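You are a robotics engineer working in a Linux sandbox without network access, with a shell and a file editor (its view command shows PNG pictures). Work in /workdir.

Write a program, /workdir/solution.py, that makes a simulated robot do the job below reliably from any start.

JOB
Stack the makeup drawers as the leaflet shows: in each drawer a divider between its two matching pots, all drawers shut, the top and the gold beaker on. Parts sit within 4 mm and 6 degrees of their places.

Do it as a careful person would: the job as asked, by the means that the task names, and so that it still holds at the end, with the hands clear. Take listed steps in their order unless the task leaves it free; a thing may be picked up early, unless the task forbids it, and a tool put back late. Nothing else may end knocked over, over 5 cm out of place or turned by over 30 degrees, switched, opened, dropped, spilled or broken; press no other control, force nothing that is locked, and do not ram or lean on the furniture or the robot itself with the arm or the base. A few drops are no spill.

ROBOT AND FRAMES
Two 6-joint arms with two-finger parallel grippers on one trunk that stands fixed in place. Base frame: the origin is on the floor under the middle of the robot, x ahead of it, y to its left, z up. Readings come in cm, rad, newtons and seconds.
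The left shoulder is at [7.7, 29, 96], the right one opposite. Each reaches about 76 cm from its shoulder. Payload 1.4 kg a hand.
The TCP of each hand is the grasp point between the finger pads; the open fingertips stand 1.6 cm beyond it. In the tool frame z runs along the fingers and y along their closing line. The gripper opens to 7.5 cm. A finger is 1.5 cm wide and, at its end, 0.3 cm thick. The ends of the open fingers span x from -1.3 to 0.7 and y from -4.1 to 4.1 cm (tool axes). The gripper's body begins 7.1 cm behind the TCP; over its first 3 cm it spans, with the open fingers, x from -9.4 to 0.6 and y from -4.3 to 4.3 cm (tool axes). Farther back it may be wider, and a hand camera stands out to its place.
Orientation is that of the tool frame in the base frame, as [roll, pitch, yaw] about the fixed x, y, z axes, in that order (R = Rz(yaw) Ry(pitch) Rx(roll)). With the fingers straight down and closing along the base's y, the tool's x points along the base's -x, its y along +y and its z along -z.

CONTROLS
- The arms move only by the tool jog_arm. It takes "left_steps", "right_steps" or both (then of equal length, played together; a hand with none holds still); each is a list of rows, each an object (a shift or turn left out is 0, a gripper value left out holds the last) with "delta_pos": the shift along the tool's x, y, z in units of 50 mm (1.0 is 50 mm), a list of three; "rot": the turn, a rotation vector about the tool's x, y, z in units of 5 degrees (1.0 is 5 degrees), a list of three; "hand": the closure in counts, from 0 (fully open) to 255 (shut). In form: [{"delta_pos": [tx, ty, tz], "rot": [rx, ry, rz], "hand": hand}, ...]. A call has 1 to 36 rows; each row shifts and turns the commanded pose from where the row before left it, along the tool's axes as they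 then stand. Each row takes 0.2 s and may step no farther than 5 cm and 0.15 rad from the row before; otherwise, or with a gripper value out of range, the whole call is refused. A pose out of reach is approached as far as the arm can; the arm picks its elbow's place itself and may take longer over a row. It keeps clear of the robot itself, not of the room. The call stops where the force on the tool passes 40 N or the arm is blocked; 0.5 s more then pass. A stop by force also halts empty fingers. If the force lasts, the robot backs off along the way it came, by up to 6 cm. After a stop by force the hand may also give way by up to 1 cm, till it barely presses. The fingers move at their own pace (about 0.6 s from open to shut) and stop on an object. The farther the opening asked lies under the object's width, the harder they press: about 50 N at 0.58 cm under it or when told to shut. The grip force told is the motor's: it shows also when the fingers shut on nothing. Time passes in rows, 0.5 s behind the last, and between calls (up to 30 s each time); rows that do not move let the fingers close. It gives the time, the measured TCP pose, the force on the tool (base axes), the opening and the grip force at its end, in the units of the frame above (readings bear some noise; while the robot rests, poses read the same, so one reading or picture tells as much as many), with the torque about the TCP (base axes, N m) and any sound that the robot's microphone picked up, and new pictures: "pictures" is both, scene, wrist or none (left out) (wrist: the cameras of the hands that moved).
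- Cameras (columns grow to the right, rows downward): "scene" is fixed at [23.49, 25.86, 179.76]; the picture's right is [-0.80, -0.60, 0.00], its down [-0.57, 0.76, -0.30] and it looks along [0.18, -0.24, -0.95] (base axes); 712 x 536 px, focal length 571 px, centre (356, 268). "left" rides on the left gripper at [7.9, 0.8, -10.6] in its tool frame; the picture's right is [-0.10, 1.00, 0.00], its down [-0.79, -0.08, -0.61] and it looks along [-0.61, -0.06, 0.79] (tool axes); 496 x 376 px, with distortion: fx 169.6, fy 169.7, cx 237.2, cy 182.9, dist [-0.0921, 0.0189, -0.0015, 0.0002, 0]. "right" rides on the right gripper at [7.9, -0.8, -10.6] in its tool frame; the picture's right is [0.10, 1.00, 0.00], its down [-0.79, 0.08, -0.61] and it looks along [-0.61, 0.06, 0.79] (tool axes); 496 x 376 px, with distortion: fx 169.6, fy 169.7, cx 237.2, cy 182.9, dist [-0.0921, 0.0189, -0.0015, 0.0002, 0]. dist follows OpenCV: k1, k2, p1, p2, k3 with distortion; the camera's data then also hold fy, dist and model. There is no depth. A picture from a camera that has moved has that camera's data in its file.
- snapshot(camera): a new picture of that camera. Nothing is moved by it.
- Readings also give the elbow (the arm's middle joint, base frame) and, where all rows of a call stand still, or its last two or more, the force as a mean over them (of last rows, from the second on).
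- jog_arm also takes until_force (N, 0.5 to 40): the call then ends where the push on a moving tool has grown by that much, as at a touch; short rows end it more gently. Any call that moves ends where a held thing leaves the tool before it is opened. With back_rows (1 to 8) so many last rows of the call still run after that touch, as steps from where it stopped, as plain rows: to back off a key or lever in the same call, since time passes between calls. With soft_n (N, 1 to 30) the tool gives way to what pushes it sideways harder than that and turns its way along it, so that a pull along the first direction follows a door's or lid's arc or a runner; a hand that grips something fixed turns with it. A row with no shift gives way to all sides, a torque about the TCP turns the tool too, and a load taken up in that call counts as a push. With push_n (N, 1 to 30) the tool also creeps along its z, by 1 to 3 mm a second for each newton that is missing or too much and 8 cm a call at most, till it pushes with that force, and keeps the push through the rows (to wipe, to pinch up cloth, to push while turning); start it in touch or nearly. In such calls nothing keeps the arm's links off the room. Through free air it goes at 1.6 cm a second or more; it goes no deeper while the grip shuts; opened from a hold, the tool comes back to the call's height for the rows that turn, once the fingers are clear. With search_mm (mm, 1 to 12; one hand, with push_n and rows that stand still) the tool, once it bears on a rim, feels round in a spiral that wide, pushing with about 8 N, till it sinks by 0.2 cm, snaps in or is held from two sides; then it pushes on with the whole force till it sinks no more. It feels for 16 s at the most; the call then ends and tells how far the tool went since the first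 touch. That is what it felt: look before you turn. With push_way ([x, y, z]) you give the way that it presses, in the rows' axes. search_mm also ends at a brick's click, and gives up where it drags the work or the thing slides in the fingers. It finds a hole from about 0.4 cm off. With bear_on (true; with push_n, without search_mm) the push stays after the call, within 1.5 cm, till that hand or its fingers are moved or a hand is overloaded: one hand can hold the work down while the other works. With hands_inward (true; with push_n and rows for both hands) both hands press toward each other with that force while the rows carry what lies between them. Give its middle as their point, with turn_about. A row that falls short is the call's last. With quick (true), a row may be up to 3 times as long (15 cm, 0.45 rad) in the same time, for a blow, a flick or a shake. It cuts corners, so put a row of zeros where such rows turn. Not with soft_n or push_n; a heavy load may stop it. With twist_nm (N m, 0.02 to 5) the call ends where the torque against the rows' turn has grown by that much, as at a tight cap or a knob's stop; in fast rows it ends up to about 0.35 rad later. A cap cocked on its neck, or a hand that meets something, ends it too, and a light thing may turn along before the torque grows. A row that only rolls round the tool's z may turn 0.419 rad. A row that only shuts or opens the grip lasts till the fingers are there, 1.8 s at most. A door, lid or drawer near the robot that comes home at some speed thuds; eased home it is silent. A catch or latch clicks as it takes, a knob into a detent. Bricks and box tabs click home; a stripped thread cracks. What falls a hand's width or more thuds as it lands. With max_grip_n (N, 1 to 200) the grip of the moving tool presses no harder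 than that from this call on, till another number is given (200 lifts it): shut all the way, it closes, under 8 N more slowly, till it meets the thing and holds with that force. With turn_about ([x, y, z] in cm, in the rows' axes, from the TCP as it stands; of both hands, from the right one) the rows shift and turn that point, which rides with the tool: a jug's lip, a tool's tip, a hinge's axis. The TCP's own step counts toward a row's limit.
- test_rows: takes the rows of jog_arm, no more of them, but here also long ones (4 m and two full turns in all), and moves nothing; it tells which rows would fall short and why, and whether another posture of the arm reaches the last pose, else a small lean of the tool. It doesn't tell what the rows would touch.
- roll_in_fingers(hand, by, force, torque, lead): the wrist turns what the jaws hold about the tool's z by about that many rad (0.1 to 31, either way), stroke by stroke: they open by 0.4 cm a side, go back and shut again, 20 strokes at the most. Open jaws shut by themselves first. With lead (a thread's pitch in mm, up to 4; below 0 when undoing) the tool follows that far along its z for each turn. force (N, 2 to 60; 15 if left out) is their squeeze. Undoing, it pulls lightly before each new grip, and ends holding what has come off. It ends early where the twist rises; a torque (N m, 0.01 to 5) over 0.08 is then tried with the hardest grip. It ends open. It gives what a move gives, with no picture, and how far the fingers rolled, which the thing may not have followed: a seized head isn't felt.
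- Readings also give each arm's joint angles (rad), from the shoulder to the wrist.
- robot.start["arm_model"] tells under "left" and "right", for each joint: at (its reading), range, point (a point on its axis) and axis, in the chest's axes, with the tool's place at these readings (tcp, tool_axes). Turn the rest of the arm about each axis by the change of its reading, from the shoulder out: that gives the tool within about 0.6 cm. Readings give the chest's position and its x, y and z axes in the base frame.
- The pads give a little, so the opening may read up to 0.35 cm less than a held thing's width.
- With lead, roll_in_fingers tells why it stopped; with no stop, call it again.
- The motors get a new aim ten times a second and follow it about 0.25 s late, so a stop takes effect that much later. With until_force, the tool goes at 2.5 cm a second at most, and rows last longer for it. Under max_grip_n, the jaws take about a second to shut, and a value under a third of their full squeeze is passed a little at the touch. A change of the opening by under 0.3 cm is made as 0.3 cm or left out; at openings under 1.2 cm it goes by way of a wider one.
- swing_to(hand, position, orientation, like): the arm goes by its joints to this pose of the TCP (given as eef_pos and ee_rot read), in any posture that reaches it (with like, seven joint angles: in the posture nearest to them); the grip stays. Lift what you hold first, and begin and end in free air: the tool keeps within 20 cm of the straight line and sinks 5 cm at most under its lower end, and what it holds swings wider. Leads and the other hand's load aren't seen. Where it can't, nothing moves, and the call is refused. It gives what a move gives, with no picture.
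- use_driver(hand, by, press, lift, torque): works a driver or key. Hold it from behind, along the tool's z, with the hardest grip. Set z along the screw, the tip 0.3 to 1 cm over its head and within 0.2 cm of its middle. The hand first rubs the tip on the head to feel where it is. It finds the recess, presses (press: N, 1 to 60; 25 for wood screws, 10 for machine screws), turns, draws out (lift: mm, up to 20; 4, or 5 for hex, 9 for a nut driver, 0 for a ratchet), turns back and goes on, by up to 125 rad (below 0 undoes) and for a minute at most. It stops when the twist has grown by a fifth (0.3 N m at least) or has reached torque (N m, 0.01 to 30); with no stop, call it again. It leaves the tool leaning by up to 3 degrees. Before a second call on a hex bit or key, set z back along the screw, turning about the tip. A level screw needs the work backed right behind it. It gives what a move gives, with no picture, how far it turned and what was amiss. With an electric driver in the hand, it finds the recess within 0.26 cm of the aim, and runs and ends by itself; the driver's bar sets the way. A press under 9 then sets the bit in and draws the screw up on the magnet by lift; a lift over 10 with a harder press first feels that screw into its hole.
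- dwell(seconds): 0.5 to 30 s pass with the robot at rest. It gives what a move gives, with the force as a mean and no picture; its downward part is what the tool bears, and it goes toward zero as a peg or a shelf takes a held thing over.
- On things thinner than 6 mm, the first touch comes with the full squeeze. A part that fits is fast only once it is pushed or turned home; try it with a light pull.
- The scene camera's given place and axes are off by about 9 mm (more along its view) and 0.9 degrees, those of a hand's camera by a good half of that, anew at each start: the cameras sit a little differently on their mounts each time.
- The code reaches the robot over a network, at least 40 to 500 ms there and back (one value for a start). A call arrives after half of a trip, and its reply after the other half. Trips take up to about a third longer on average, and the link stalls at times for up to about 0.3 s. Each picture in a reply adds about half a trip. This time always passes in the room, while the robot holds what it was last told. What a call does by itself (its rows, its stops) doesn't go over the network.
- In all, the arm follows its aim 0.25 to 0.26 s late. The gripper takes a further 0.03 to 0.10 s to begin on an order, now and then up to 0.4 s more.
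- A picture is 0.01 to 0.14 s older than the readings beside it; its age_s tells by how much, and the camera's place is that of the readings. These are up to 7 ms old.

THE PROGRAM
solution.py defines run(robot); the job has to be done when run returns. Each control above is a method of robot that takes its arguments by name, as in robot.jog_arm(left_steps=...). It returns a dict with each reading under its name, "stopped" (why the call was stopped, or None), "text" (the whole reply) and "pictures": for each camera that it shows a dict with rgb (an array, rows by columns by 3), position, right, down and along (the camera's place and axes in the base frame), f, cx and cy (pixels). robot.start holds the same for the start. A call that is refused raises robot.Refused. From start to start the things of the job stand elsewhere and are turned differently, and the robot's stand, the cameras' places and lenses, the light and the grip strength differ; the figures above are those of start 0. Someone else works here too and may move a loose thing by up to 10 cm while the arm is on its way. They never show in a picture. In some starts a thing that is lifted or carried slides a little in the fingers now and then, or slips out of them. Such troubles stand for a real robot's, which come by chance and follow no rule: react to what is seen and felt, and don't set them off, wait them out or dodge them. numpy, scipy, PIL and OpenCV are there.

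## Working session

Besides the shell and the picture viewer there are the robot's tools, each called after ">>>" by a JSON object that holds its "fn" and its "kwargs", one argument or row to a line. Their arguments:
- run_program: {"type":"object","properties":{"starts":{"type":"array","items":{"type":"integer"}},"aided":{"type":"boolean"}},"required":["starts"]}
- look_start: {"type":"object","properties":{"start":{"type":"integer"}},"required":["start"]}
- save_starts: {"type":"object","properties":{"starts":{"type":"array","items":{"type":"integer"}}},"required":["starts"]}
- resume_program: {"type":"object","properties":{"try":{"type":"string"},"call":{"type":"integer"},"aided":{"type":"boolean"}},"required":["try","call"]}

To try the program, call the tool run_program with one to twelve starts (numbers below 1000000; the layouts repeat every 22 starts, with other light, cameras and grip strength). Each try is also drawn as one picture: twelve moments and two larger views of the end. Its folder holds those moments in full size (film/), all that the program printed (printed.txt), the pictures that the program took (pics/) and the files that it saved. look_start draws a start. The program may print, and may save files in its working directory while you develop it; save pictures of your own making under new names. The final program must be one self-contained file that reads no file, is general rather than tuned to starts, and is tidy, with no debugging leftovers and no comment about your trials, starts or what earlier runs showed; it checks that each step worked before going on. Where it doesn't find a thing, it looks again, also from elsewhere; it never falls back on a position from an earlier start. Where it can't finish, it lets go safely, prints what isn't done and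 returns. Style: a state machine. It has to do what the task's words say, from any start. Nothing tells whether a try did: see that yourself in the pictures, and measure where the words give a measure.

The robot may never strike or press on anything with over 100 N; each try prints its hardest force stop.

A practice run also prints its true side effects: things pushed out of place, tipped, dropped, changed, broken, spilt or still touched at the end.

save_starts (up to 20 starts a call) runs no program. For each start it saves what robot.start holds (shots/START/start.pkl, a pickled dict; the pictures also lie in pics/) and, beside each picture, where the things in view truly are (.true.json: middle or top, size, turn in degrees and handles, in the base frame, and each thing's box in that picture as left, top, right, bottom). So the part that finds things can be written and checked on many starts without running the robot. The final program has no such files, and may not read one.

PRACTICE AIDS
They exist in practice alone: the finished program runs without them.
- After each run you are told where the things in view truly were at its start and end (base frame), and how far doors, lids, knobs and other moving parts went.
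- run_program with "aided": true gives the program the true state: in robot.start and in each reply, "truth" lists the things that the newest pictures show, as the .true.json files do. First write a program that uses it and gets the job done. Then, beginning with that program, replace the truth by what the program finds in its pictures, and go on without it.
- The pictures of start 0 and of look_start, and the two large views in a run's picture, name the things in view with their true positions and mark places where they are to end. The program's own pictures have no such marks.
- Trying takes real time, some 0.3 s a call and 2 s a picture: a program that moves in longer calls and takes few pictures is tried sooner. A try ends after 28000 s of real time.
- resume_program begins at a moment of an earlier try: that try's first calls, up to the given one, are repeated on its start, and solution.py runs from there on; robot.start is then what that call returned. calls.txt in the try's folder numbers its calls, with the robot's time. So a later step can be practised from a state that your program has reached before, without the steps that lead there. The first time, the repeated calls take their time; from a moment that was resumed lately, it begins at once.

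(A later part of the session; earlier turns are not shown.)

>>> {"fn": "run_program", "kwargs": {
  "starts": [4430,4431,4432,4433,4434,4435,4436,4437,4438,4439,4440]
}}

```text
start 4430: the program ran to its end; ended at 1083 s after 295 calls; force stops 0; side effects: none; picture: runs/046_start4430/film.png
truly, at the start (base frame, cm): drawer tower base middle [58.4, -4.7, 78.1], turned 113.0 degrees; makeup drawer middle [50.7, 35.5, 76.6], turned -90.0 degrees; drawer divider middle [55.0, -17.0, 76.7], turned -90.0 degrees; face balm pot middle [39.0, -16.0, 76.1], turned -90.0 degrees; face balm pot middle [44.7, -23.8, 76.1], turned 171.0 degrees; stacking frame middle [64.0, 18.0, 77.5], turned -90.0 degrees; makeup drawer middle [51.5, 18.0, 76.6], turned -90.0 degrees; drawer divider middle [55.0, -21.0, 76.7], turned -90.0 degrees; eye shadow pot middle [39.0, -30.0, 76.1], turned -90.0 degrees; eye shadow pot middle [46.0, -16.0, 76.1], turned -90.0 degrees; stacking frame middle [33.3, 14.6, 77.4], turned 167.0 degrees; makeup drawer middle [37.3, 32.3, 76.6], turned -40.0 degrees; drawer divider middle [55.0, -25.0, 76.7], turned -90.0 degrees; lip balm pot middle [39.0, -23.0, 76.1], turned -90.0 degrees; lip balm pot middle [46.0, -30.0, 76.1], turned -90.0 degrees; tower top middle [64.0, 35.5, 76.7], turned -90.0 degrees
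truly, at the end (base frame, cm): drawer tower base middle [40.7, -2.1, 78.1], turned -90.0 degrees; makeup drawer middle [39.5, -2.0, 78.3], turned -90.0 degrees; stacking frame middle [40.7, -2.1, 87.9], turned -90.0 degrees; makeup drawer middle [39.5, -2.1, 82.9], turned -89.0 degrees; drawer divider middle [40.4, -2.1, 83.0], turned -89.0 degrees; eye shadow pot middle [40.2, -5.0, 82.8], turned -11.0 degrees; stacking frame middle [40.7, -2.1, 83.3], turned -90.0 degrees; makeup drawer middle [39.7, -2.2, 87.5], turned -90.0 degrees; drawer divider middle [40.3, -2.0, 78.4], turned -90.0 degrees; lip balm pot middle [40.5, 0.8, 87.4], turned -14.0 degrees; lip balm pot middle [40.5, -5.1, 87.4], turned 11.0 degrees; tower top middle [40.8, -2.2, 91.7], turned -90.0 degrees; brush beaker middle [40.8, 1.1, 93.9], turned -74.0 degrees; divider holder middle [55.0, -21.1, 75.4], turned -90.0 degrees

start 4431: the program ran to its end; ended at 985 s after 281 calls; force stops 0; side effects: none; picture: runs/046_start4431/film.png
truly, at the start (base frame, cm): drawer tower base middle [59.1, -3.7, 78.1], turned -125.0 degrees; makeup drawer middle [51.7, 35.8, 76.6], turned -90.0 degrees; drawer divider middle [55.7, -16.7, 76.7], turned -90.0 degrees; face balm pot middle [39.7, -15.6, 76.1], turned -90.0 degrees; face balm pot middle [46.7, -22.7, 76.1], turned -90.0 degrees; stacking frame middle [64.9, 18.2, 77.5], turned -90.0 degrees; makeup drawer middle [52.4, 18.3, 76.6], turned -90.0 degrees; drawer divider middle [55.7, -20.7, 76.7], turned -90.0 degrees; eye shadow pot middle [39.6, -29.6, 76.1], turned -90.0 degrees; eye shadow pot middle [48.5, -16.9, 76.1], turned 1.0 degrees; stacking frame middle [33.8, 14.0, 77.3], turned -91.0 degrees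; makeup drawer middle [39.9, 35.9, 76.6], turned -90.0 degrees; drawer divider middle [55.7, -24.7, 76.7], turned -90.0 degrees; lip balm pot middle [41.3, -21.4, 76.1], turned -169.0 degrees; lip balm pot middle [46.6, -29.7, 76.1], turned -90.0 degrees; tower top middle [65.0, 35.7, 76.7], turned -90.0 degrees
truly, at the end (base frame, cm): drawer tower base middle [47.1, -1.2, 78.1], turned -105.0 degrees; makeup drawer middle [46.1, -0.9, 78.3], turned -105.0 degrees; drawer divider middle [47.0, -1.1, 87.6], turned -105.0 degrees; stacking frame middle [47.1, -1.3, 83.3], turned -105.0 degrees; makeup drawer middle [46.1, -1.0, 82.9], turned -105.0 degrees; stacking frame middle [47.2, -1.2, 87.9], turned -105.0 degrees; makeup drawer middle [46.2, -0.9, 87.5], turned -105.0 degrees; drawer divider middle [46.9, -1.2, 83.0], turned -104.0 degrees; tower top middle [47.2, -1.3, 91.7], turned -105.0 degrees; brush beaker middle [48.1, 2.0, 93.9], turned -71.0 degrees

start 4432: the program ran to its end; ended at 990 s after 289 calls; force stops 0; side effects: none; picture: runs/046_start4432/film.png
truly, at the start (base frame, cm): drawer tower base middle [50.9, -14.5, 78.1], turned 87.0 degrees; makeup drawer middle [50.3, 24.6, 76.6], turned -89.0 degrees; drawer divider middle [55.4, -27.8, 76.7], turned -89.0 degrees; face balm pot middle [39.6, -25.2, 76.1], turned -143.0 degrees; face balm pot middle [46.4, -33.9, 76.1], turned -89.0 degrees; stacking frame middle [65.0, 7.6, 77.5], turned 112.0 degrees; makeup drawer middle [51.4, 7.1, 76.6], turned -89.0 degrees; drawer divider middle [55.4, -31.8, 76.7], turned -89.0 degrees; eye shadow pot middle [39.5, -41.0, 76.1], turned -89.0 degrees; eye shadow pot middle [46.3, -26.9, 76.1], turned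 -89.0 degrees; stacking frame middle [34.3, 9.8, 77.5], turned -16.0 degrees; makeup drawer middle [38.4, 22.5, 76.6], turned -180.0 degrees; drawer divider middle [55.5, -35.8, 76.7], turned -89.0 degrees; lip balm pot middle [39.4, -34.0, 76.1], turned -89.0 degrees; lip balm pot middle [46.5, -40.9, 76.1], turned -89.0 degrees; tower top middle [63.6, 24.8, 76.7], turned -89.0 degrees
truly, at the end (base frame, cm): drawer tower base middle [43.6, -9.4, 78.1], turned 180.0 degrees; makeup drawer middle [43.7, -8.4, 78.3], turned 180.0 degrees; stacking frame middle [43.6, -9.4, 83.3], turned 180.0 degrees; makeup drawer middle [43.7, -8.3, 82.9], turned -180.0 degrees; stacking frame middle [43.6, -9.4, 87.9], turned -180.0 degrees; makeup drawer middle [43.6, -8.4, 87.5], turned -180.0 degrees; lip balm pot middle [46.5, -9.1, 87.4], turned -75.0 degrees; lip balm pot middle [40.5, -9.1, 87.4], turned -60.0 degrees; tower top middle [43.7, -9.4, 91.7], turned -180.0 degrees; brush beaker middle [47.0, -9.3, 93.9], turned -53.0 degrees; divider holder middle [55.4, -31.8, 75.4], turned -89.0 degrees

start 4433: the program ran to its end; ended at 1010 s after 319 calls; force stops 0; side effects: none; picture: runs/046_start4433/film.png
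truly, at the start (base frame, cm): drawer tower base middle [33.4, 8.1, 78.0], turned 132.0 degrees; makeup drawer middle [51.2, 46.1, 76.6], turned -91.0 degrees; drawer divider middle [54.7, -6.4, 76.7], turned -91.0 degrees; face balm pot middle [38.7, -5.2, 76.1], turned -91.0 degrees; face balm pot middle [46.0, -13.0, 76.1], turned 138.0 degrees; stacking frame middle [64.2, 28.4, 77.5], turned -91.0 degrees; makeup drawer middle [51.4, 24.6, 76.6], turned 174.0 degrees; drawer divider middle [54.6, -10.4, 76.7], turned -91.0 degrees; eye shadow pot middle [38.5, -19.2, 76.1], turned -91.0 degrees; eye shadow pot middle [45.7, -5.3, 76.1], turned -91.0 degrees; stacking frame middle [39.2, 28.8, 77.5], turned -91.0 degrees; makeup drawer middle [39.4, 46.3, 76.6], turned -91.0 degrees; drawer divider middle [54.6, -14.4, 76.7], turned -91.0 degrees; lip balm pot middle [38.6, -12.2, 76.1], turned -91.0 degrees; lip balm pot middle [45.5, -19.3, 76.1], turned -91.0 degrees; tower top middle [64.5, 45.9, 76.7], turned -91.0 degrees
truly, at the end (base frame, cm): drawer tower base middle [43.3, 7.3, 78.1], turned 180.0 degrees; makeup drawer middle [43.4, 8.3, 78.3], turned 180.0 degrees; stacking frame middle [43.4, 7.2, 83.3], turned 180.0 degrees; makeup drawer middle [43.5, 8.3, 82.9], turned 180.0 degrees; stacking frame middle [43.4, 7.2, 87.9], turned 180.0 degrees; makeup drawer middle [43.5, 8.3, 87.5], turned 180.0 degrees; lip balm pot middle [46.2, 7.4, 87.4], turned -34.0 degrees; lip balm pot middle [40.5, 7.6, 87.4], turned -107.0 degrees; tower top middle [43.5, 7.3, 91.7], turned 180.0 degrees; brush beaker middle [46.8, 7.3, 93.9], turned 65.0 degrees

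start 4434: the program ran to its end; ended at 979 s after 292 calls; force stops 0; side effects: none; picture: runs/046_start4434/film.png
truly, at the start (base frame, cm): drawer tower base middle [65.5, -7.5, 78.1], turned -96.0 degrees; makeup drawer middle [53.0, 29.5, 76.6], turned -88.0 degrees; drawer divider middle [59.0, -22.8, 76.7], turned -88.0 degrees; face balm pot middle [41.2, -23.3, 76.1], turned 47.0 degrees; face balm pot middle [50.3, -29.1, 76.1], turned -88.0 degrees; stacking frame middle [68.3, 10.6, 77.5], turned 90.0 degrees; makeup drawer middle [54.4, 12.1, 76.6], turned -88.0 degrees; drawer divider middle [59.2, -26.8, 76.7], turned -88.0 degrees; eye shadow pot middle [43.5, -36.3, 76.1], turned -88.0 degrees; eye shadow pot middle [48.1, -22.3, 76.1], turned 52.0 degrees; stacking frame middle [39.8, 14.0, 77.5], turned 30.0 degrees; makeup drawer middle [41.2, 29.1, 76.6], turned -88.0 degrees; drawer divider middle [59.3, -30.8, 76.7], turned -88.0 degrees; lip balm pot middle [43.3, -29.3, 76.1], turned -88.0 degrees; lip balm pot middle [50.5, -36.1, 76.1], turned -88.0 degrees; tower top middle [66.3, 30.0, 76.7], turned -88.0 degrees
truly, at the end (base frame, cm): drawer tower base middle [44.6, -7.3, 78.1], turned -90.0 degrees; makeup drawer middle [43.5, -7.2, 78.3], turned -90.0 degrees; drawer divider middle [44.3, -7.2, 78.4], turned -90.0 degrees; face balm pot middle [44.3, -10.1, 78.2], turned -2.0 degrees; stacking frame middle [44.6, -7.3, 87.9], turned -89.0 degrees; makeup drawer middle [43.4, -7.4, 82.9], turned -89.0 degrees; drawer divider middle [44.4, -7.3, 87.6], turned -89.0 degrees; eye shadow pot middle [44.4, -10.1, 82.8], turned 51.0 degrees; eye shadow pot middle [44.3, -4.3, 82.8], turned 133.0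 degrees; stacking frame middle [44.6, -7.3, 83.3], turned -90.0 degrees; makeup drawer middle [43.6, -7.4, 87.5], turned -89.0 degrees; drawer divider middle [44.2, -7.4, 83.0], turned -89.0 degrees; lip balm pot middle [44.3, -4.4, 87.4], turned 3.0 degrees; lip balm pot middle [44.3, -10.3, 87.4], turned -33.0 degrees; tower top middle [44.6, -7.3, 91.7], turned -89.0 degrees; brush beaker middle [44.6, -4.0, 93.9], turned 117.0 degrees

start 4435: the program ran to its end; ended at 921 s after 262 calls; force stops 0; side effects: none; picture: runs/046_start4435/film.png
truly, at the start (base frame, cm): drawer tower base middle [62.6, -1.0, 78.1], turned 162.0 degrees; makeup drawer middle [50.7, 35.5, 76.6], turned -90.0 degrees; drawer divider middle [55.0, -17.0, 76.7], turned -90.0 degrees; face balm pot middle [37.8, -17.2, 76.1], turned 104.0 degrees; face balm pot middle [46.0, -23.0, 76.1], turned -90.0 degrees; stacking frame middle [64.0, 18.0, 77.5], turned -90.0 degrees; makeup drawer middle [51.5, 18.0, 76.6], turned -90.0 degrees; drawer divider middle [55.0, -21.0, 76.7], turned -90.0 degrees; eye shadow pot middle [39.0, -30.0, 76.1], turned -90.0 degrees; eye shadow pot middle [46.0, -16.0, 76.1], turned -90.0 degrees; stacking frame middle [33.1, 11.0, 77.4], turned 5.0 degrees; makeup drawer middle [38.9, 35.5, 76.6], turned -90.0 degrees; drawer divider middle [55.0, -25.0, 76.7], turned -90.0 degrees; lip balm pot middle [39.0, -23.0, 76.1], turned -90.0 degrees; lip balm pot middle [46.0, -30.0, 76.1], turned -90.0 degrees; tower top middle [64.0, 35.5, 76.7], turned -90.0 degrees
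truly, at the end (base frame, cm): drawer tower base middle [42.8, -3.7, 78.1], turned -76.0 degrees; makeup drawer middle [41.7, -3.9, 78.3], turned -76.0 degrees; drawer divider middle [42.6, -3.8, 83.0], turned -76.0 degrees; face balm pot middle [43.2, -6.4, 78.2], turned -161.0 degrees; face balm pot middle [41.8, -0.8, 78.2], turned -3.0 degrees; stacking frame middle [42.8, -3.7, 87.9], turned -76.0 degrees; makeup drawer middle [41.8, -4.0, 82.9], turned -76.0 degrees; drawer divider middle [42.6, -3.8, 87.6], turned -76.0 degrees; eye shadow pot middle [41.8, -1.0, 82.8], turned 5.0 degrees; eye shadow pot middle [43.3, -6.5, 82.8], turned 60.0 degrees; stacking frame middle [42.8, -3.7, 83.3], turned -76.0 degrees; makeup drawer middle [41.8, -4.0, 87.5], turned -76.0 degrees; drawer divider middle [42.5, -3.7, 78.4], turned -76.0 degrees; lip balm pot middle [41.9, -0.9, 87.4], turned 7.0 degrees; lip balm pot middle [43.3, -6.6, 87.4], turned 23.0 degrees; tower top middle [42.8, -3.7, 91.7], turned -77.0 degrees

start 4436: the program ran to its end; ended at 944 s after 243 calls; force stops 0; side effects: none; picture: runs/046_start4436/film.png
truly, at the start (base frame, cm): drawer tower base middle [58.8, -1.7, 78.1], turned -102.0 degrees; makeup drawer middle [50.9, 33.1, 76.6], turned -89.0 degrees; drawer divider middle [55.9, -19.3, 76.7], turned -89.0 degrees; face balm pot middle [39.9, -18.5, 76.1], turned -89.0 degrees; face balm pot middle [46.9, -25.4, 76.1], turned -89.0 degrees; stacking frame middle [64.4, 15.8, 77.5], turned -89.0 degrees; makeup drawer middle [51.9, 15.7, 76.6], turned -89.0 degrees; drawer divider middle [55.9, -23.3, 76.7], turned -89.0 degrees; eye shadow pot middle [40.0, -32.5, 76.1], turned -89.0 degrees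; eye shadow pot middle [46.9, -18.4, 76.1], turned -89.0 degrees; stacking frame middle [34.8, 12.6, 77.5], turned -88.0 degrees; makeup drawer middle [39.1, 33.0, 76.6], turned -89.0 degrees; drawer divider middle [56.0, -27.3, 76.7], turned -89.0 degrees; lip balm pot middle [38.3, -26.5, 76.1], turned 150.0 degrees; lip balm pot middle [46.9, -33.5, 76.1], turned 24.0 degrees; tower top middle [64.2, 33.3, 76.7], turned -89.0 degrees
truly, at the end (base frame, cm): drawer tower base middle [46.2, -2.2, 78.1], turned -105.0 degrees; makeup drawer middle [45.1, -2.0, 78.3], turned -105.0 degrees; drawer divider middle [46.1, -2.0, 87.6], turned -105.0 degrees; stacking frame middle [46.2, -2.2, 87.9], turned -105.0 degrees; makeup drawer middle [45.1, -2.0, 82.9], turned -105.0 degrees; stacking frame middle [46.2, -2.2, 83.3], turned -105.0 degrees; makeup drawer middle [45.2, -1.8, 87.5], turned -105.0 degrees; drawer divider middle [45.9, -2.2, 83.0], turned -105.0 degrees; lip balm pot middle [46.8, 0.9, 87.4], turned -144.0 degrees; lip balm pot middle [45.3, -4.8, 87.4], turned 60.0 degrees; tower top middle [46.3, -2.2, 91.7], turned -105.0 degrees; brush beaker middle [47.2, 1.0, 93.9], turned -34.0 degrees; divider holder middle [55.9, -23.2, 75.4], turned -90.0 degrees

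start 4437: the program ran to its end; ended at 1024 s after 295 calls; force stops 0; side effects: none; picture: runs/046_start4437/film.png
truly, at the start (base frame, cm): drawer tower base middle [66.8, -3.8, 78.1], turned 2.0 degrees; makeup drawer middle [55.1, 29.9, 76.6], turned -90.0 degrees; drawer divider middle [59.1, -22.6, 76.7], turned -90.0 degrees; face balm pot middle [43.1, -21.5, 76.1], turned -90.0 degrees; face balm pot middle [50.1, -28.5, 76.1], turned -90.0 degrees; stacking frame middle [68.3, 12.4, 77.5], turned -90.0 degrees; makeup drawer middle [54.1, 14.0, 76.6], turned -92.0 degrees; drawer divider middle [59.1, -26.6, 76.7], turned -90.0 degrees; eye shadow pot middle [43.0, -35.5, 76.1], turned -90.0 degrees; eye shadow pot middle [50.1, -21.5, 76.1], turned -90.0 degrees; stacking frame middle [39.8, 9.8, 77.5], turned 71.0 degrees; makeup drawer middle [43.3, 30.0, 76.6], turned -90.0 degrees; drawer divider middle [59.1, -30.6, 76.7], turned -90.0 degrees; lip balm pot middle [41.5, -29.4, 76.1], turned 138.0 degrees; lip balm pot middle [50.0, -35.5, 76.1], turned -90.0 degrees; tower top middle [68.4, 29.9, 76.7], turned -90.0 degrees
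truly, at the end (base frame, cm): drawer tower base middle [45.4, -8.7, 78.1], turned -90.0 degrees; makeup drawer middle [44.3, -8.7, 78.3], turned -90.0 degrees; drawer divider middle [45.2, -8.6, 83.0], turned -90.0 degrees; stacking frame middle [45.4, -8.6, 87.9], turned -90.0 degrees; makeup drawer middle [44.4, -8.6, 82.9], turned -90.0 degrees; eye shadow pot middle [45.1, -5.7, 82.8], turned 11.0 degrees; stacking frame middle [45.4, -8.7, 83.3], turned -90.0 degrees; makeup drawer middle [44.4, -8.6, 87.5], turned -90.0 degrees; drawer divider middle [45.2, -8.5, 87.6], turned -90.0 degrees; lip balm pot middle [45.0, -5.6, 87.4], turned -132.0 degrees; lip balm pot middle [45.2, -11.5, 87.4], turned 12.0 degrees; tower top middle [45.5, -8.6, 91.7], turned -90.0 degrees; brush beaker middle [45.6, -5.3, 93.9], turned 162.0 degrees; divider holder middle [59.1, -26.5, 75.4], turned -90.0 degrees

start 4438: the program ran to its end; ended at 841 s after 259 calls; force stops 0; side effects: none; picture: runs/046_start4438/film.png
truly, at the start (base frame, cm): drawer tower base middle [56.1, -3.3, 78.1], turned 59.0 degrees; makeup drawer middle [47.4, 35.9, 76.6], turned -91.0 degrees; drawer divider middle [51.2, -16.7, 76.7], turned -91.0 degrees; face balm pot middle [35.3, -15.5, 76.1], turned -91.0 degrees; face balm pot middle [42.2, -22.6, 76.1], turned -91.0 degrees; stacking frame middle [60.1, 15.4, 77.5], turned -92.0 degrees; makeup drawer middle [48.1, 18.4, 76.6], turned -91.0 degrees; drawer divider middle [51.2, -20.7, 76.7], turned -91.0 degrees; eye shadow pot middle [35.1, -29.5, 76.1], turned -91.0 degrees; eye shadow pot middle [42.3, -15.6, 76.1], turned -91.0 degrees; stacking frame middle [33.8, 16.2, 77.5], turned -40.0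 degrees; makeup drawer middle [35.6, 36.0, 76.6], turned -91.0 degrees; drawer divider middle [51.2, -24.7, 76.7], turned -91.0 degrees; lip balm pot middle [35.2, -22.5, 76.1], turned -91.0 degrees; lip balm pot middle [42.1, -29.6, 76.1], turned -91.0 degrees; tower top middle [61.9, 34.9, 76.7], turned 111.0 degrees
truly, at the end (base frame, cm): drawer tower base middle [40.6, -1.6, 78.1], turned 0.0 degrees; makeup drawer middle [40.6, -2.7, 78.3], turned 0.0 degrees; drawer divider middle [40.5, -1.8, 83.0], turned 1.0 degrees; face balm pot middle [37.6, -2.0, 78.2], turned -104.0 degrees; stacking frame middle [40.6, -1.5, 87.9], turned 0.0 degrees; makeup drawer middle [40.5, -2.6, 82.9], turned 0.0 degrees; drawer divider middle [40.6, -1.8, 78.4], turned 0.0 degrees; eye shadow pot middle [37.7, -1.8, 82.8], turned -106.0 degrees; stacking frame middle [40.6, -1.6, 83.3], turned 0.0 degrees; makeup drawer middle [40.5, -2.6, 87.5], turned 0.0 degrees; drawer divider middle [40.5, -1.7, 87.6], turned 1.0 degrees; lip balm pot middle [43.4, -1.9, 87.4], turned -138.0 degrees; tower top middle [40.6, -1.5, 91.7], turned 0.0 degrees; brush beaker middle [37.3, -1.5, 93.9], turned 91.0 degrees; divider holder middle [51.2, -20.8, 75.4], turned -90.0 degrees; red t-shirt middle [55.3, 56.4, 78.4], its own corners (two of the hem, then the upper outer ends) [[56.0, 47.0, 74.3], [53.4, 57.4, 74.2], [68.1, 48.3, 75.2], [49.3, 49.5, 74.1]], the middle of its top edge [58.4, 67.4, 74.5], 12% lying open

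start 4439: the program ran to its end; ended at 836 s after 258 calls; force stops 0; side effects: none; picture: runs/046_start4439/film.png
truly, at the start (base frame, cm): drawer tower base middle [58.7, 0.4, 78.1], turned -153.0 degrees; makeup drawer middle [50.0, 34.3, 76.6], turned -89.0 degrees; drawer divider middle [55.4, -18.1, 76.7], turned -89.0 degrees; face balm pot middle [39.4, -17.4, 76.1], turned -89.0 degrees; face balm pot middle [46.5, -24.3, 76.1], turned -89.0 degrees; stacking frame middle [63.6, 17.1, 77.5], turned -89.0 degrees; makeup drawer middle [51.1, 16.8, 76.6], turned -89.0 degrees; drawer divider middle [55.5, -22.1, 76.7], turned -89.0 degrees; eye shadow pot middle [39.7, -31.4, 76.1], turned -89.0 degrees; eye shadow pot middle [46.4, -17.3, 76.1], turned -89.0 degrees; stacking frame middle [37.4, 10.1, 77.5], turned -75.0 degrees; makeup drawer middle [38.2, 34.0, 76.6], turned -89.0 degrees; drawer divider middle [55.5, -26.1, 76.7], turned -89.0 degrees; lip balm pot middle [39.5, -24.4, 76.1], turned -89.0 degrees; lip balm pot middle [46.6, -31.3, 76.1], turned -89.0 degrees; tower top middle [63.3, 34.6, 76.7], turned -89.0 degrees
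truly, at the end (base frame, cm): drawer tower base middle [43.3, -5.7, 78.1], turned -163.0 degrees; makeup drawer middle [43.0, -4.7, 78.3], turned -164.0 degrees; stacking frame middle [43.3, -5.7, 83.3], turned -163.0 degrees; makeup drawer middle [43.1, -4.7, 82.9], turned -163.0 degrees; stacking frame middle [43.4, -5.7, 87.9], turned -163.0 degrees; makeup drawer middle [43.1, -4.7, 87.5], turned -163.0 degrees; tower top middle [43.4, -5.8, 91.7], turned -163.0 degrees; brush beaker middle [46.6, -4.8, 93.9], turned -91.0 degrees; divider holder middle [55.5, -22.1, 75.4], turned -89.0 degrees

start 4440: the program ran to its end; ended at 866 s after 264 calls; force stops 0; side effects: none; picture: runs/046_start4440/film.png
truly, at the start (base frame, cm): drawer tower base middle [55.5, -6.1, 78.1], turned -46.0 degrees; makeup drawer middle [46.4, 30.1, 76.6], turned -91.0 degrees; drawer divider middle [50.0, -22.5, 76.7], turned -91.0 degrees; face balm pot middle [34.0, -21.3, 76.1], turned -91.0 degrees; face balm pot middle [42.5, -29.7, 76.1], turned -159.0 degrees; stacking frame middle [59.4, 12.4, 77.5], turned -91.0 degrees; makeup drawer middle [46.9, 12.6, 76.6], turned -91.0 degrees; drawer divider middle [50.0, -26.5, 76.7], turned -91.0 degrees; eye shadow pot middle [33.9, -35.3, 76.1], turned -91.0 degrees; eye shadow pot middle [41.0, -21.4, 76.1], turned -91.0 degrees; stacking frame middle [29.7, 13.8, 77.5], turned 127.0 degrees; makeup drawer middle [34.6, 30.2, 76.6], turned -91.0 degrees; drawer divider middle [49.9, -30.5, 76.7], turned -91.0 degrees; lip balm pot middle [33.9, -28.3, 76.1], turned -91.0 degrees; lip balm pot middle [40.9, -35.4, 76.1], turned -91.0 degrees; tower top middle [59.7, 29.9, 76.7], turned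 -91.0 degrees
truly, at the end (base frame, cm): drawer tower base middle [39.5, -6.0, 78.1], turned -90.0 degrees; makeup drawer middle [38.4, -6.0, 78.3], turned -90.0 degrees; drawer divider middle [39.3, -6.0, 78.4], turned -90.0 degrees; stacking frame middle [39.6, -5.9, 87.9], turned -90.0 degrees; makeup drawer middle [38.5, -6.0, 82.9], turned -90.0 degrees; drawer divider middle [39.3, -6.0, 83.0], turned -90.0 degrees; eye shadow pot middle [39.3, -8.8, 82.8], turned 13.0 degrees; eye shadow pot middle [39.3, -3.0, 82.8], turned -6.0 degrees; stacking frame middle [39.5, -5.9, 83.3], turned -90.0 degrees; makeup drawer middle [38.5, -5.8, 87.5], turned -90.0 degrees; drawer divider middle [39.3, -5.8, 87.6], turned -90.0 degrees; lip balm pot middle [39.3, -8.7, 87.4], turned 15.0 degrees; tower top middle [39.6, -5.9, 91.7], turned -90.0 degrees; brush beaker middle [39.7, -2.6, 93.9], turned -79.0 degrees; divider holder middle [50.0, -26.4, 75.4], turned -91.0 degrees; red t-shirt middle [55.3, 51.4, 78.4], its own corners (two of the hem, then the upper outer ends) [[56.0, 42.0, 74.3], [53.4, 52.4, 74.2], [68.1, 43.3, 75.2], [49.3, 44.5, 74.1]], the middle of its top edge [58.4, 62.4, 74.5], 12% lying open
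```

```bash
cd /workdir && for d in runs/046_*; do echo $d $(cat $d/printed.txt | head -3); done; ls runs/046_start4435 runs/046_start4435/film; tail -5 runs/046_start4435/calls.txt | cut -c1-200
```

```text
runs/046_start4430
runs/046_start4431
runs/046_start4432
runs/046_start4433
runs/046_start4434
runs/046_start4435
runs/046_start4436
runs/046_start4437
runs/046_start4438
runs/046_start4439
runs/046_start4440
runs/046_start4435:
calls.txt
film
film.png
pics
printed.txt
solution.py

runs/046_start4435/film:
00_0s.png
01_46s.png
02_75s.png
03_110s.png
04_147s.png
05_213s.png
06_279s.png
07_389s.png
08_483s.png
09_675s.png
10_794s.png
11_921s.png
258 903.8 s jog_arm
259 908.5 s jog_arm
260 910.1 s jog_arm
261 912.9 s jog_arm
262 920.6 s jog_arm
```

View /workdir/runs/046_start4435/film.png

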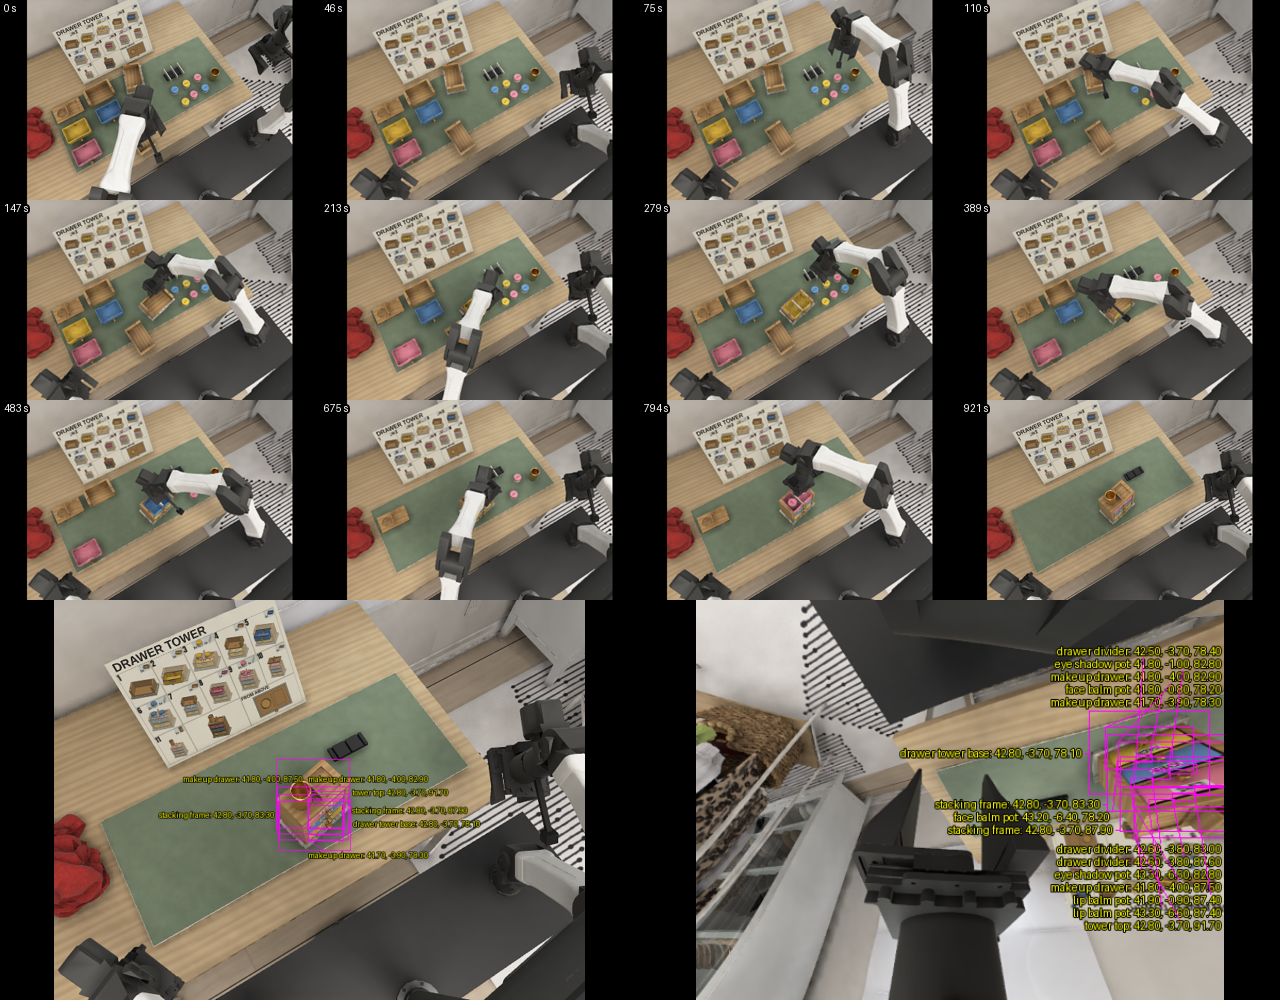

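```bash
cd /workdir && ls runs/046_start4435/pics | tail -6 && python - <<'E'
import cv2,glob,numpy as np
def last(run):
    f=sorted(glob.glob(f'/workdir/runs/{run}/pics/*.png'))
    return cv2.imread(f[-1])
a=cv2.imread(sorted(glob.glob('/workdir/runs/046_start4435/film/*.png'))[-1]); print(a.shape)
h,w=a.shape[:2]
c=a[int(h*.35):int(h*.68),int(w*.36):int(w*.61)]
c=cv2.resize(c,(564,564),interpolation=cv2.INTER_CUBIC)
b=cv2.resize(last('046_start4435'),None,fx=1.5,fy=1.5,interpolation=cv2.INTER_CUBIC)
cv2.imwrite('/workdir/tmp/s.png',np.hstack([c,b[:564]]))
E
```

```text
308_right.json
308_right.png
309_right.json
309_right.png
311_right.json
311_right.png
(400, 640, 3)
```

View /workdir/tmp/s.png

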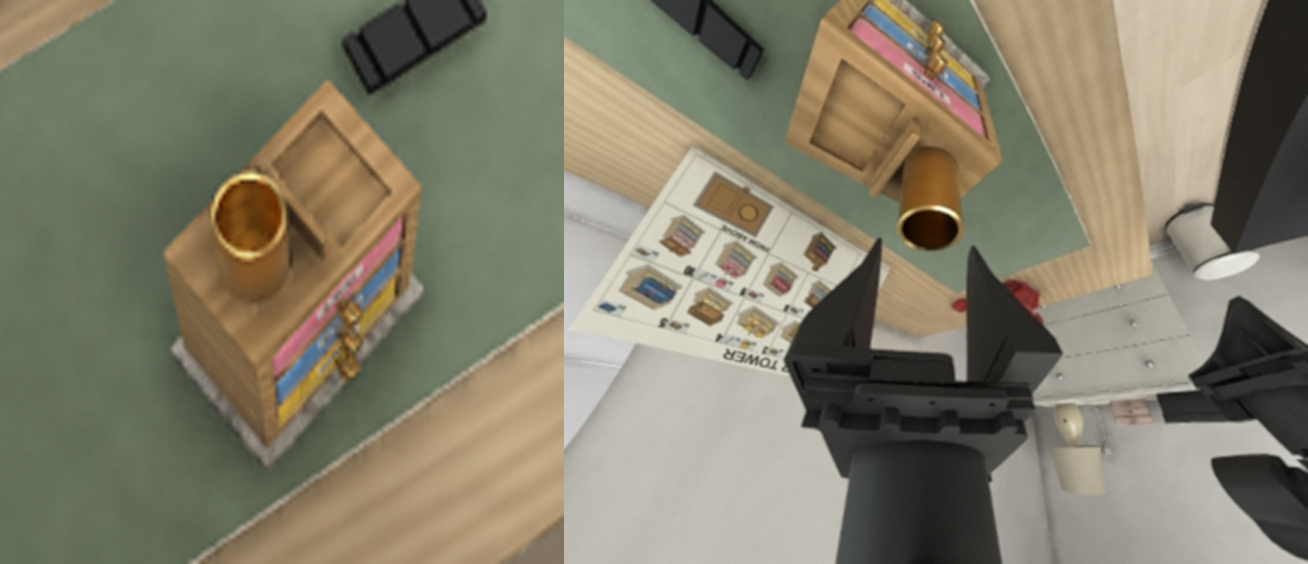

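```bash
cd /workdir && md5sum solution.py tmp/final_c.py && cat dev/replay.py
```

```text
7cb7934724a1a6f6a18f03fba5e1f2a4  solution.py
7cb7934724a1a6f6a18f03fba5e1f2a4  tmp/final_c.py
# replay.py RUN [srcdir]: feeds a run's saved pictures to the program again (with the logging harness) -> tmp/rp/log.txt
import sys,glob,os,json,pickle
RUN=glob.glob('/workdir/runs/'+sys.argv[1])[0]; SRC=sys.argv[2] if len(sys.argv)>2 else '/workdir/src'
for _f in sorted(glob.glob(SRC+'/*.py')): exec(compile(open(_f).read(),_f,'exec'))
DROPS=[]; STOPS=0
exec(open('/workdir/dev/harness.py').read()); STOP_AFTER=99; RESUME=''
class Mock:
    class Refused(Exception): pass
    def __init__(s):
        s.start=pickle.load(open('/workdir/shots/%s/start.pkl'%RUN.split('start')[-1],'rb'))
        s.files=[f for f in sorted(glob.glob(RUN+'/pics/*.json')) if '/000_' not in f and 'true' not in f]; s.state=dict(s.start)
        s.state.update(stopped=None,text='')
    def pic(s,cam):
        if not s.files: raise KeyboardInterrupt
        f=s.files.pop(0)
        if cam not in f.split('/')[-1]: LOG('OUT OF STEP',cam,f); raise KeyboardInterrupt
        d=json.load(open(f)); d['rgb']=cv2.imread(f[:-4]+'png')[...,::-1].copy(); _out.write(f.split('/')[-1][:3]); return d
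    def snapshot(s,camera): return dict(pictures={camera:s.pic(camera)})
    def jog_arm(s,**k):
        side='left' if 'left_steps' in k else 'right'; rows=k[side+'_steps']; arm=JOB.world.arms[side=='right']; r=s.state
        if 'hand' in rows[0]: r[side+'_width']=JOB.plan.width-.03 if rows[0]['hand']==255 else 7.5*(1-rows[0]['hand']/255)
        T=arm.reading if len(rows)==1 and 'hand' in rows[0] else arm.linkage.forward(arm.linkage.solve(arm.aim)[0]+arm.sag)[0]
        r['pictures']={}
        if k.get('pictures'):
            d=r['pictures'][side]=s.pic(side); u,_,v=np.linalg.svd(np.array([d['right'],d['down'],d['along']]).T)
            T=pose(u@v,d['position'])@inverse(arm.mount)
        r[side+'_eef_pos']=T[:3,3].round(2).tolist(); r[side+'_ee_rot']=Rotation.from_matrix(T[:3,:3]).as_euler('xyz').round(3).tolist(); r[side+'_contact_force']=[0,0,0]
        return dict(r)
    def swing_to(s,**k): return dict(s.state)
os.makedirs('/workdir/tmp/rp',exist_ok=True); os.chdir('/workdir/tmp/rp'); os.system('rm -f *')
run(Mock())
```

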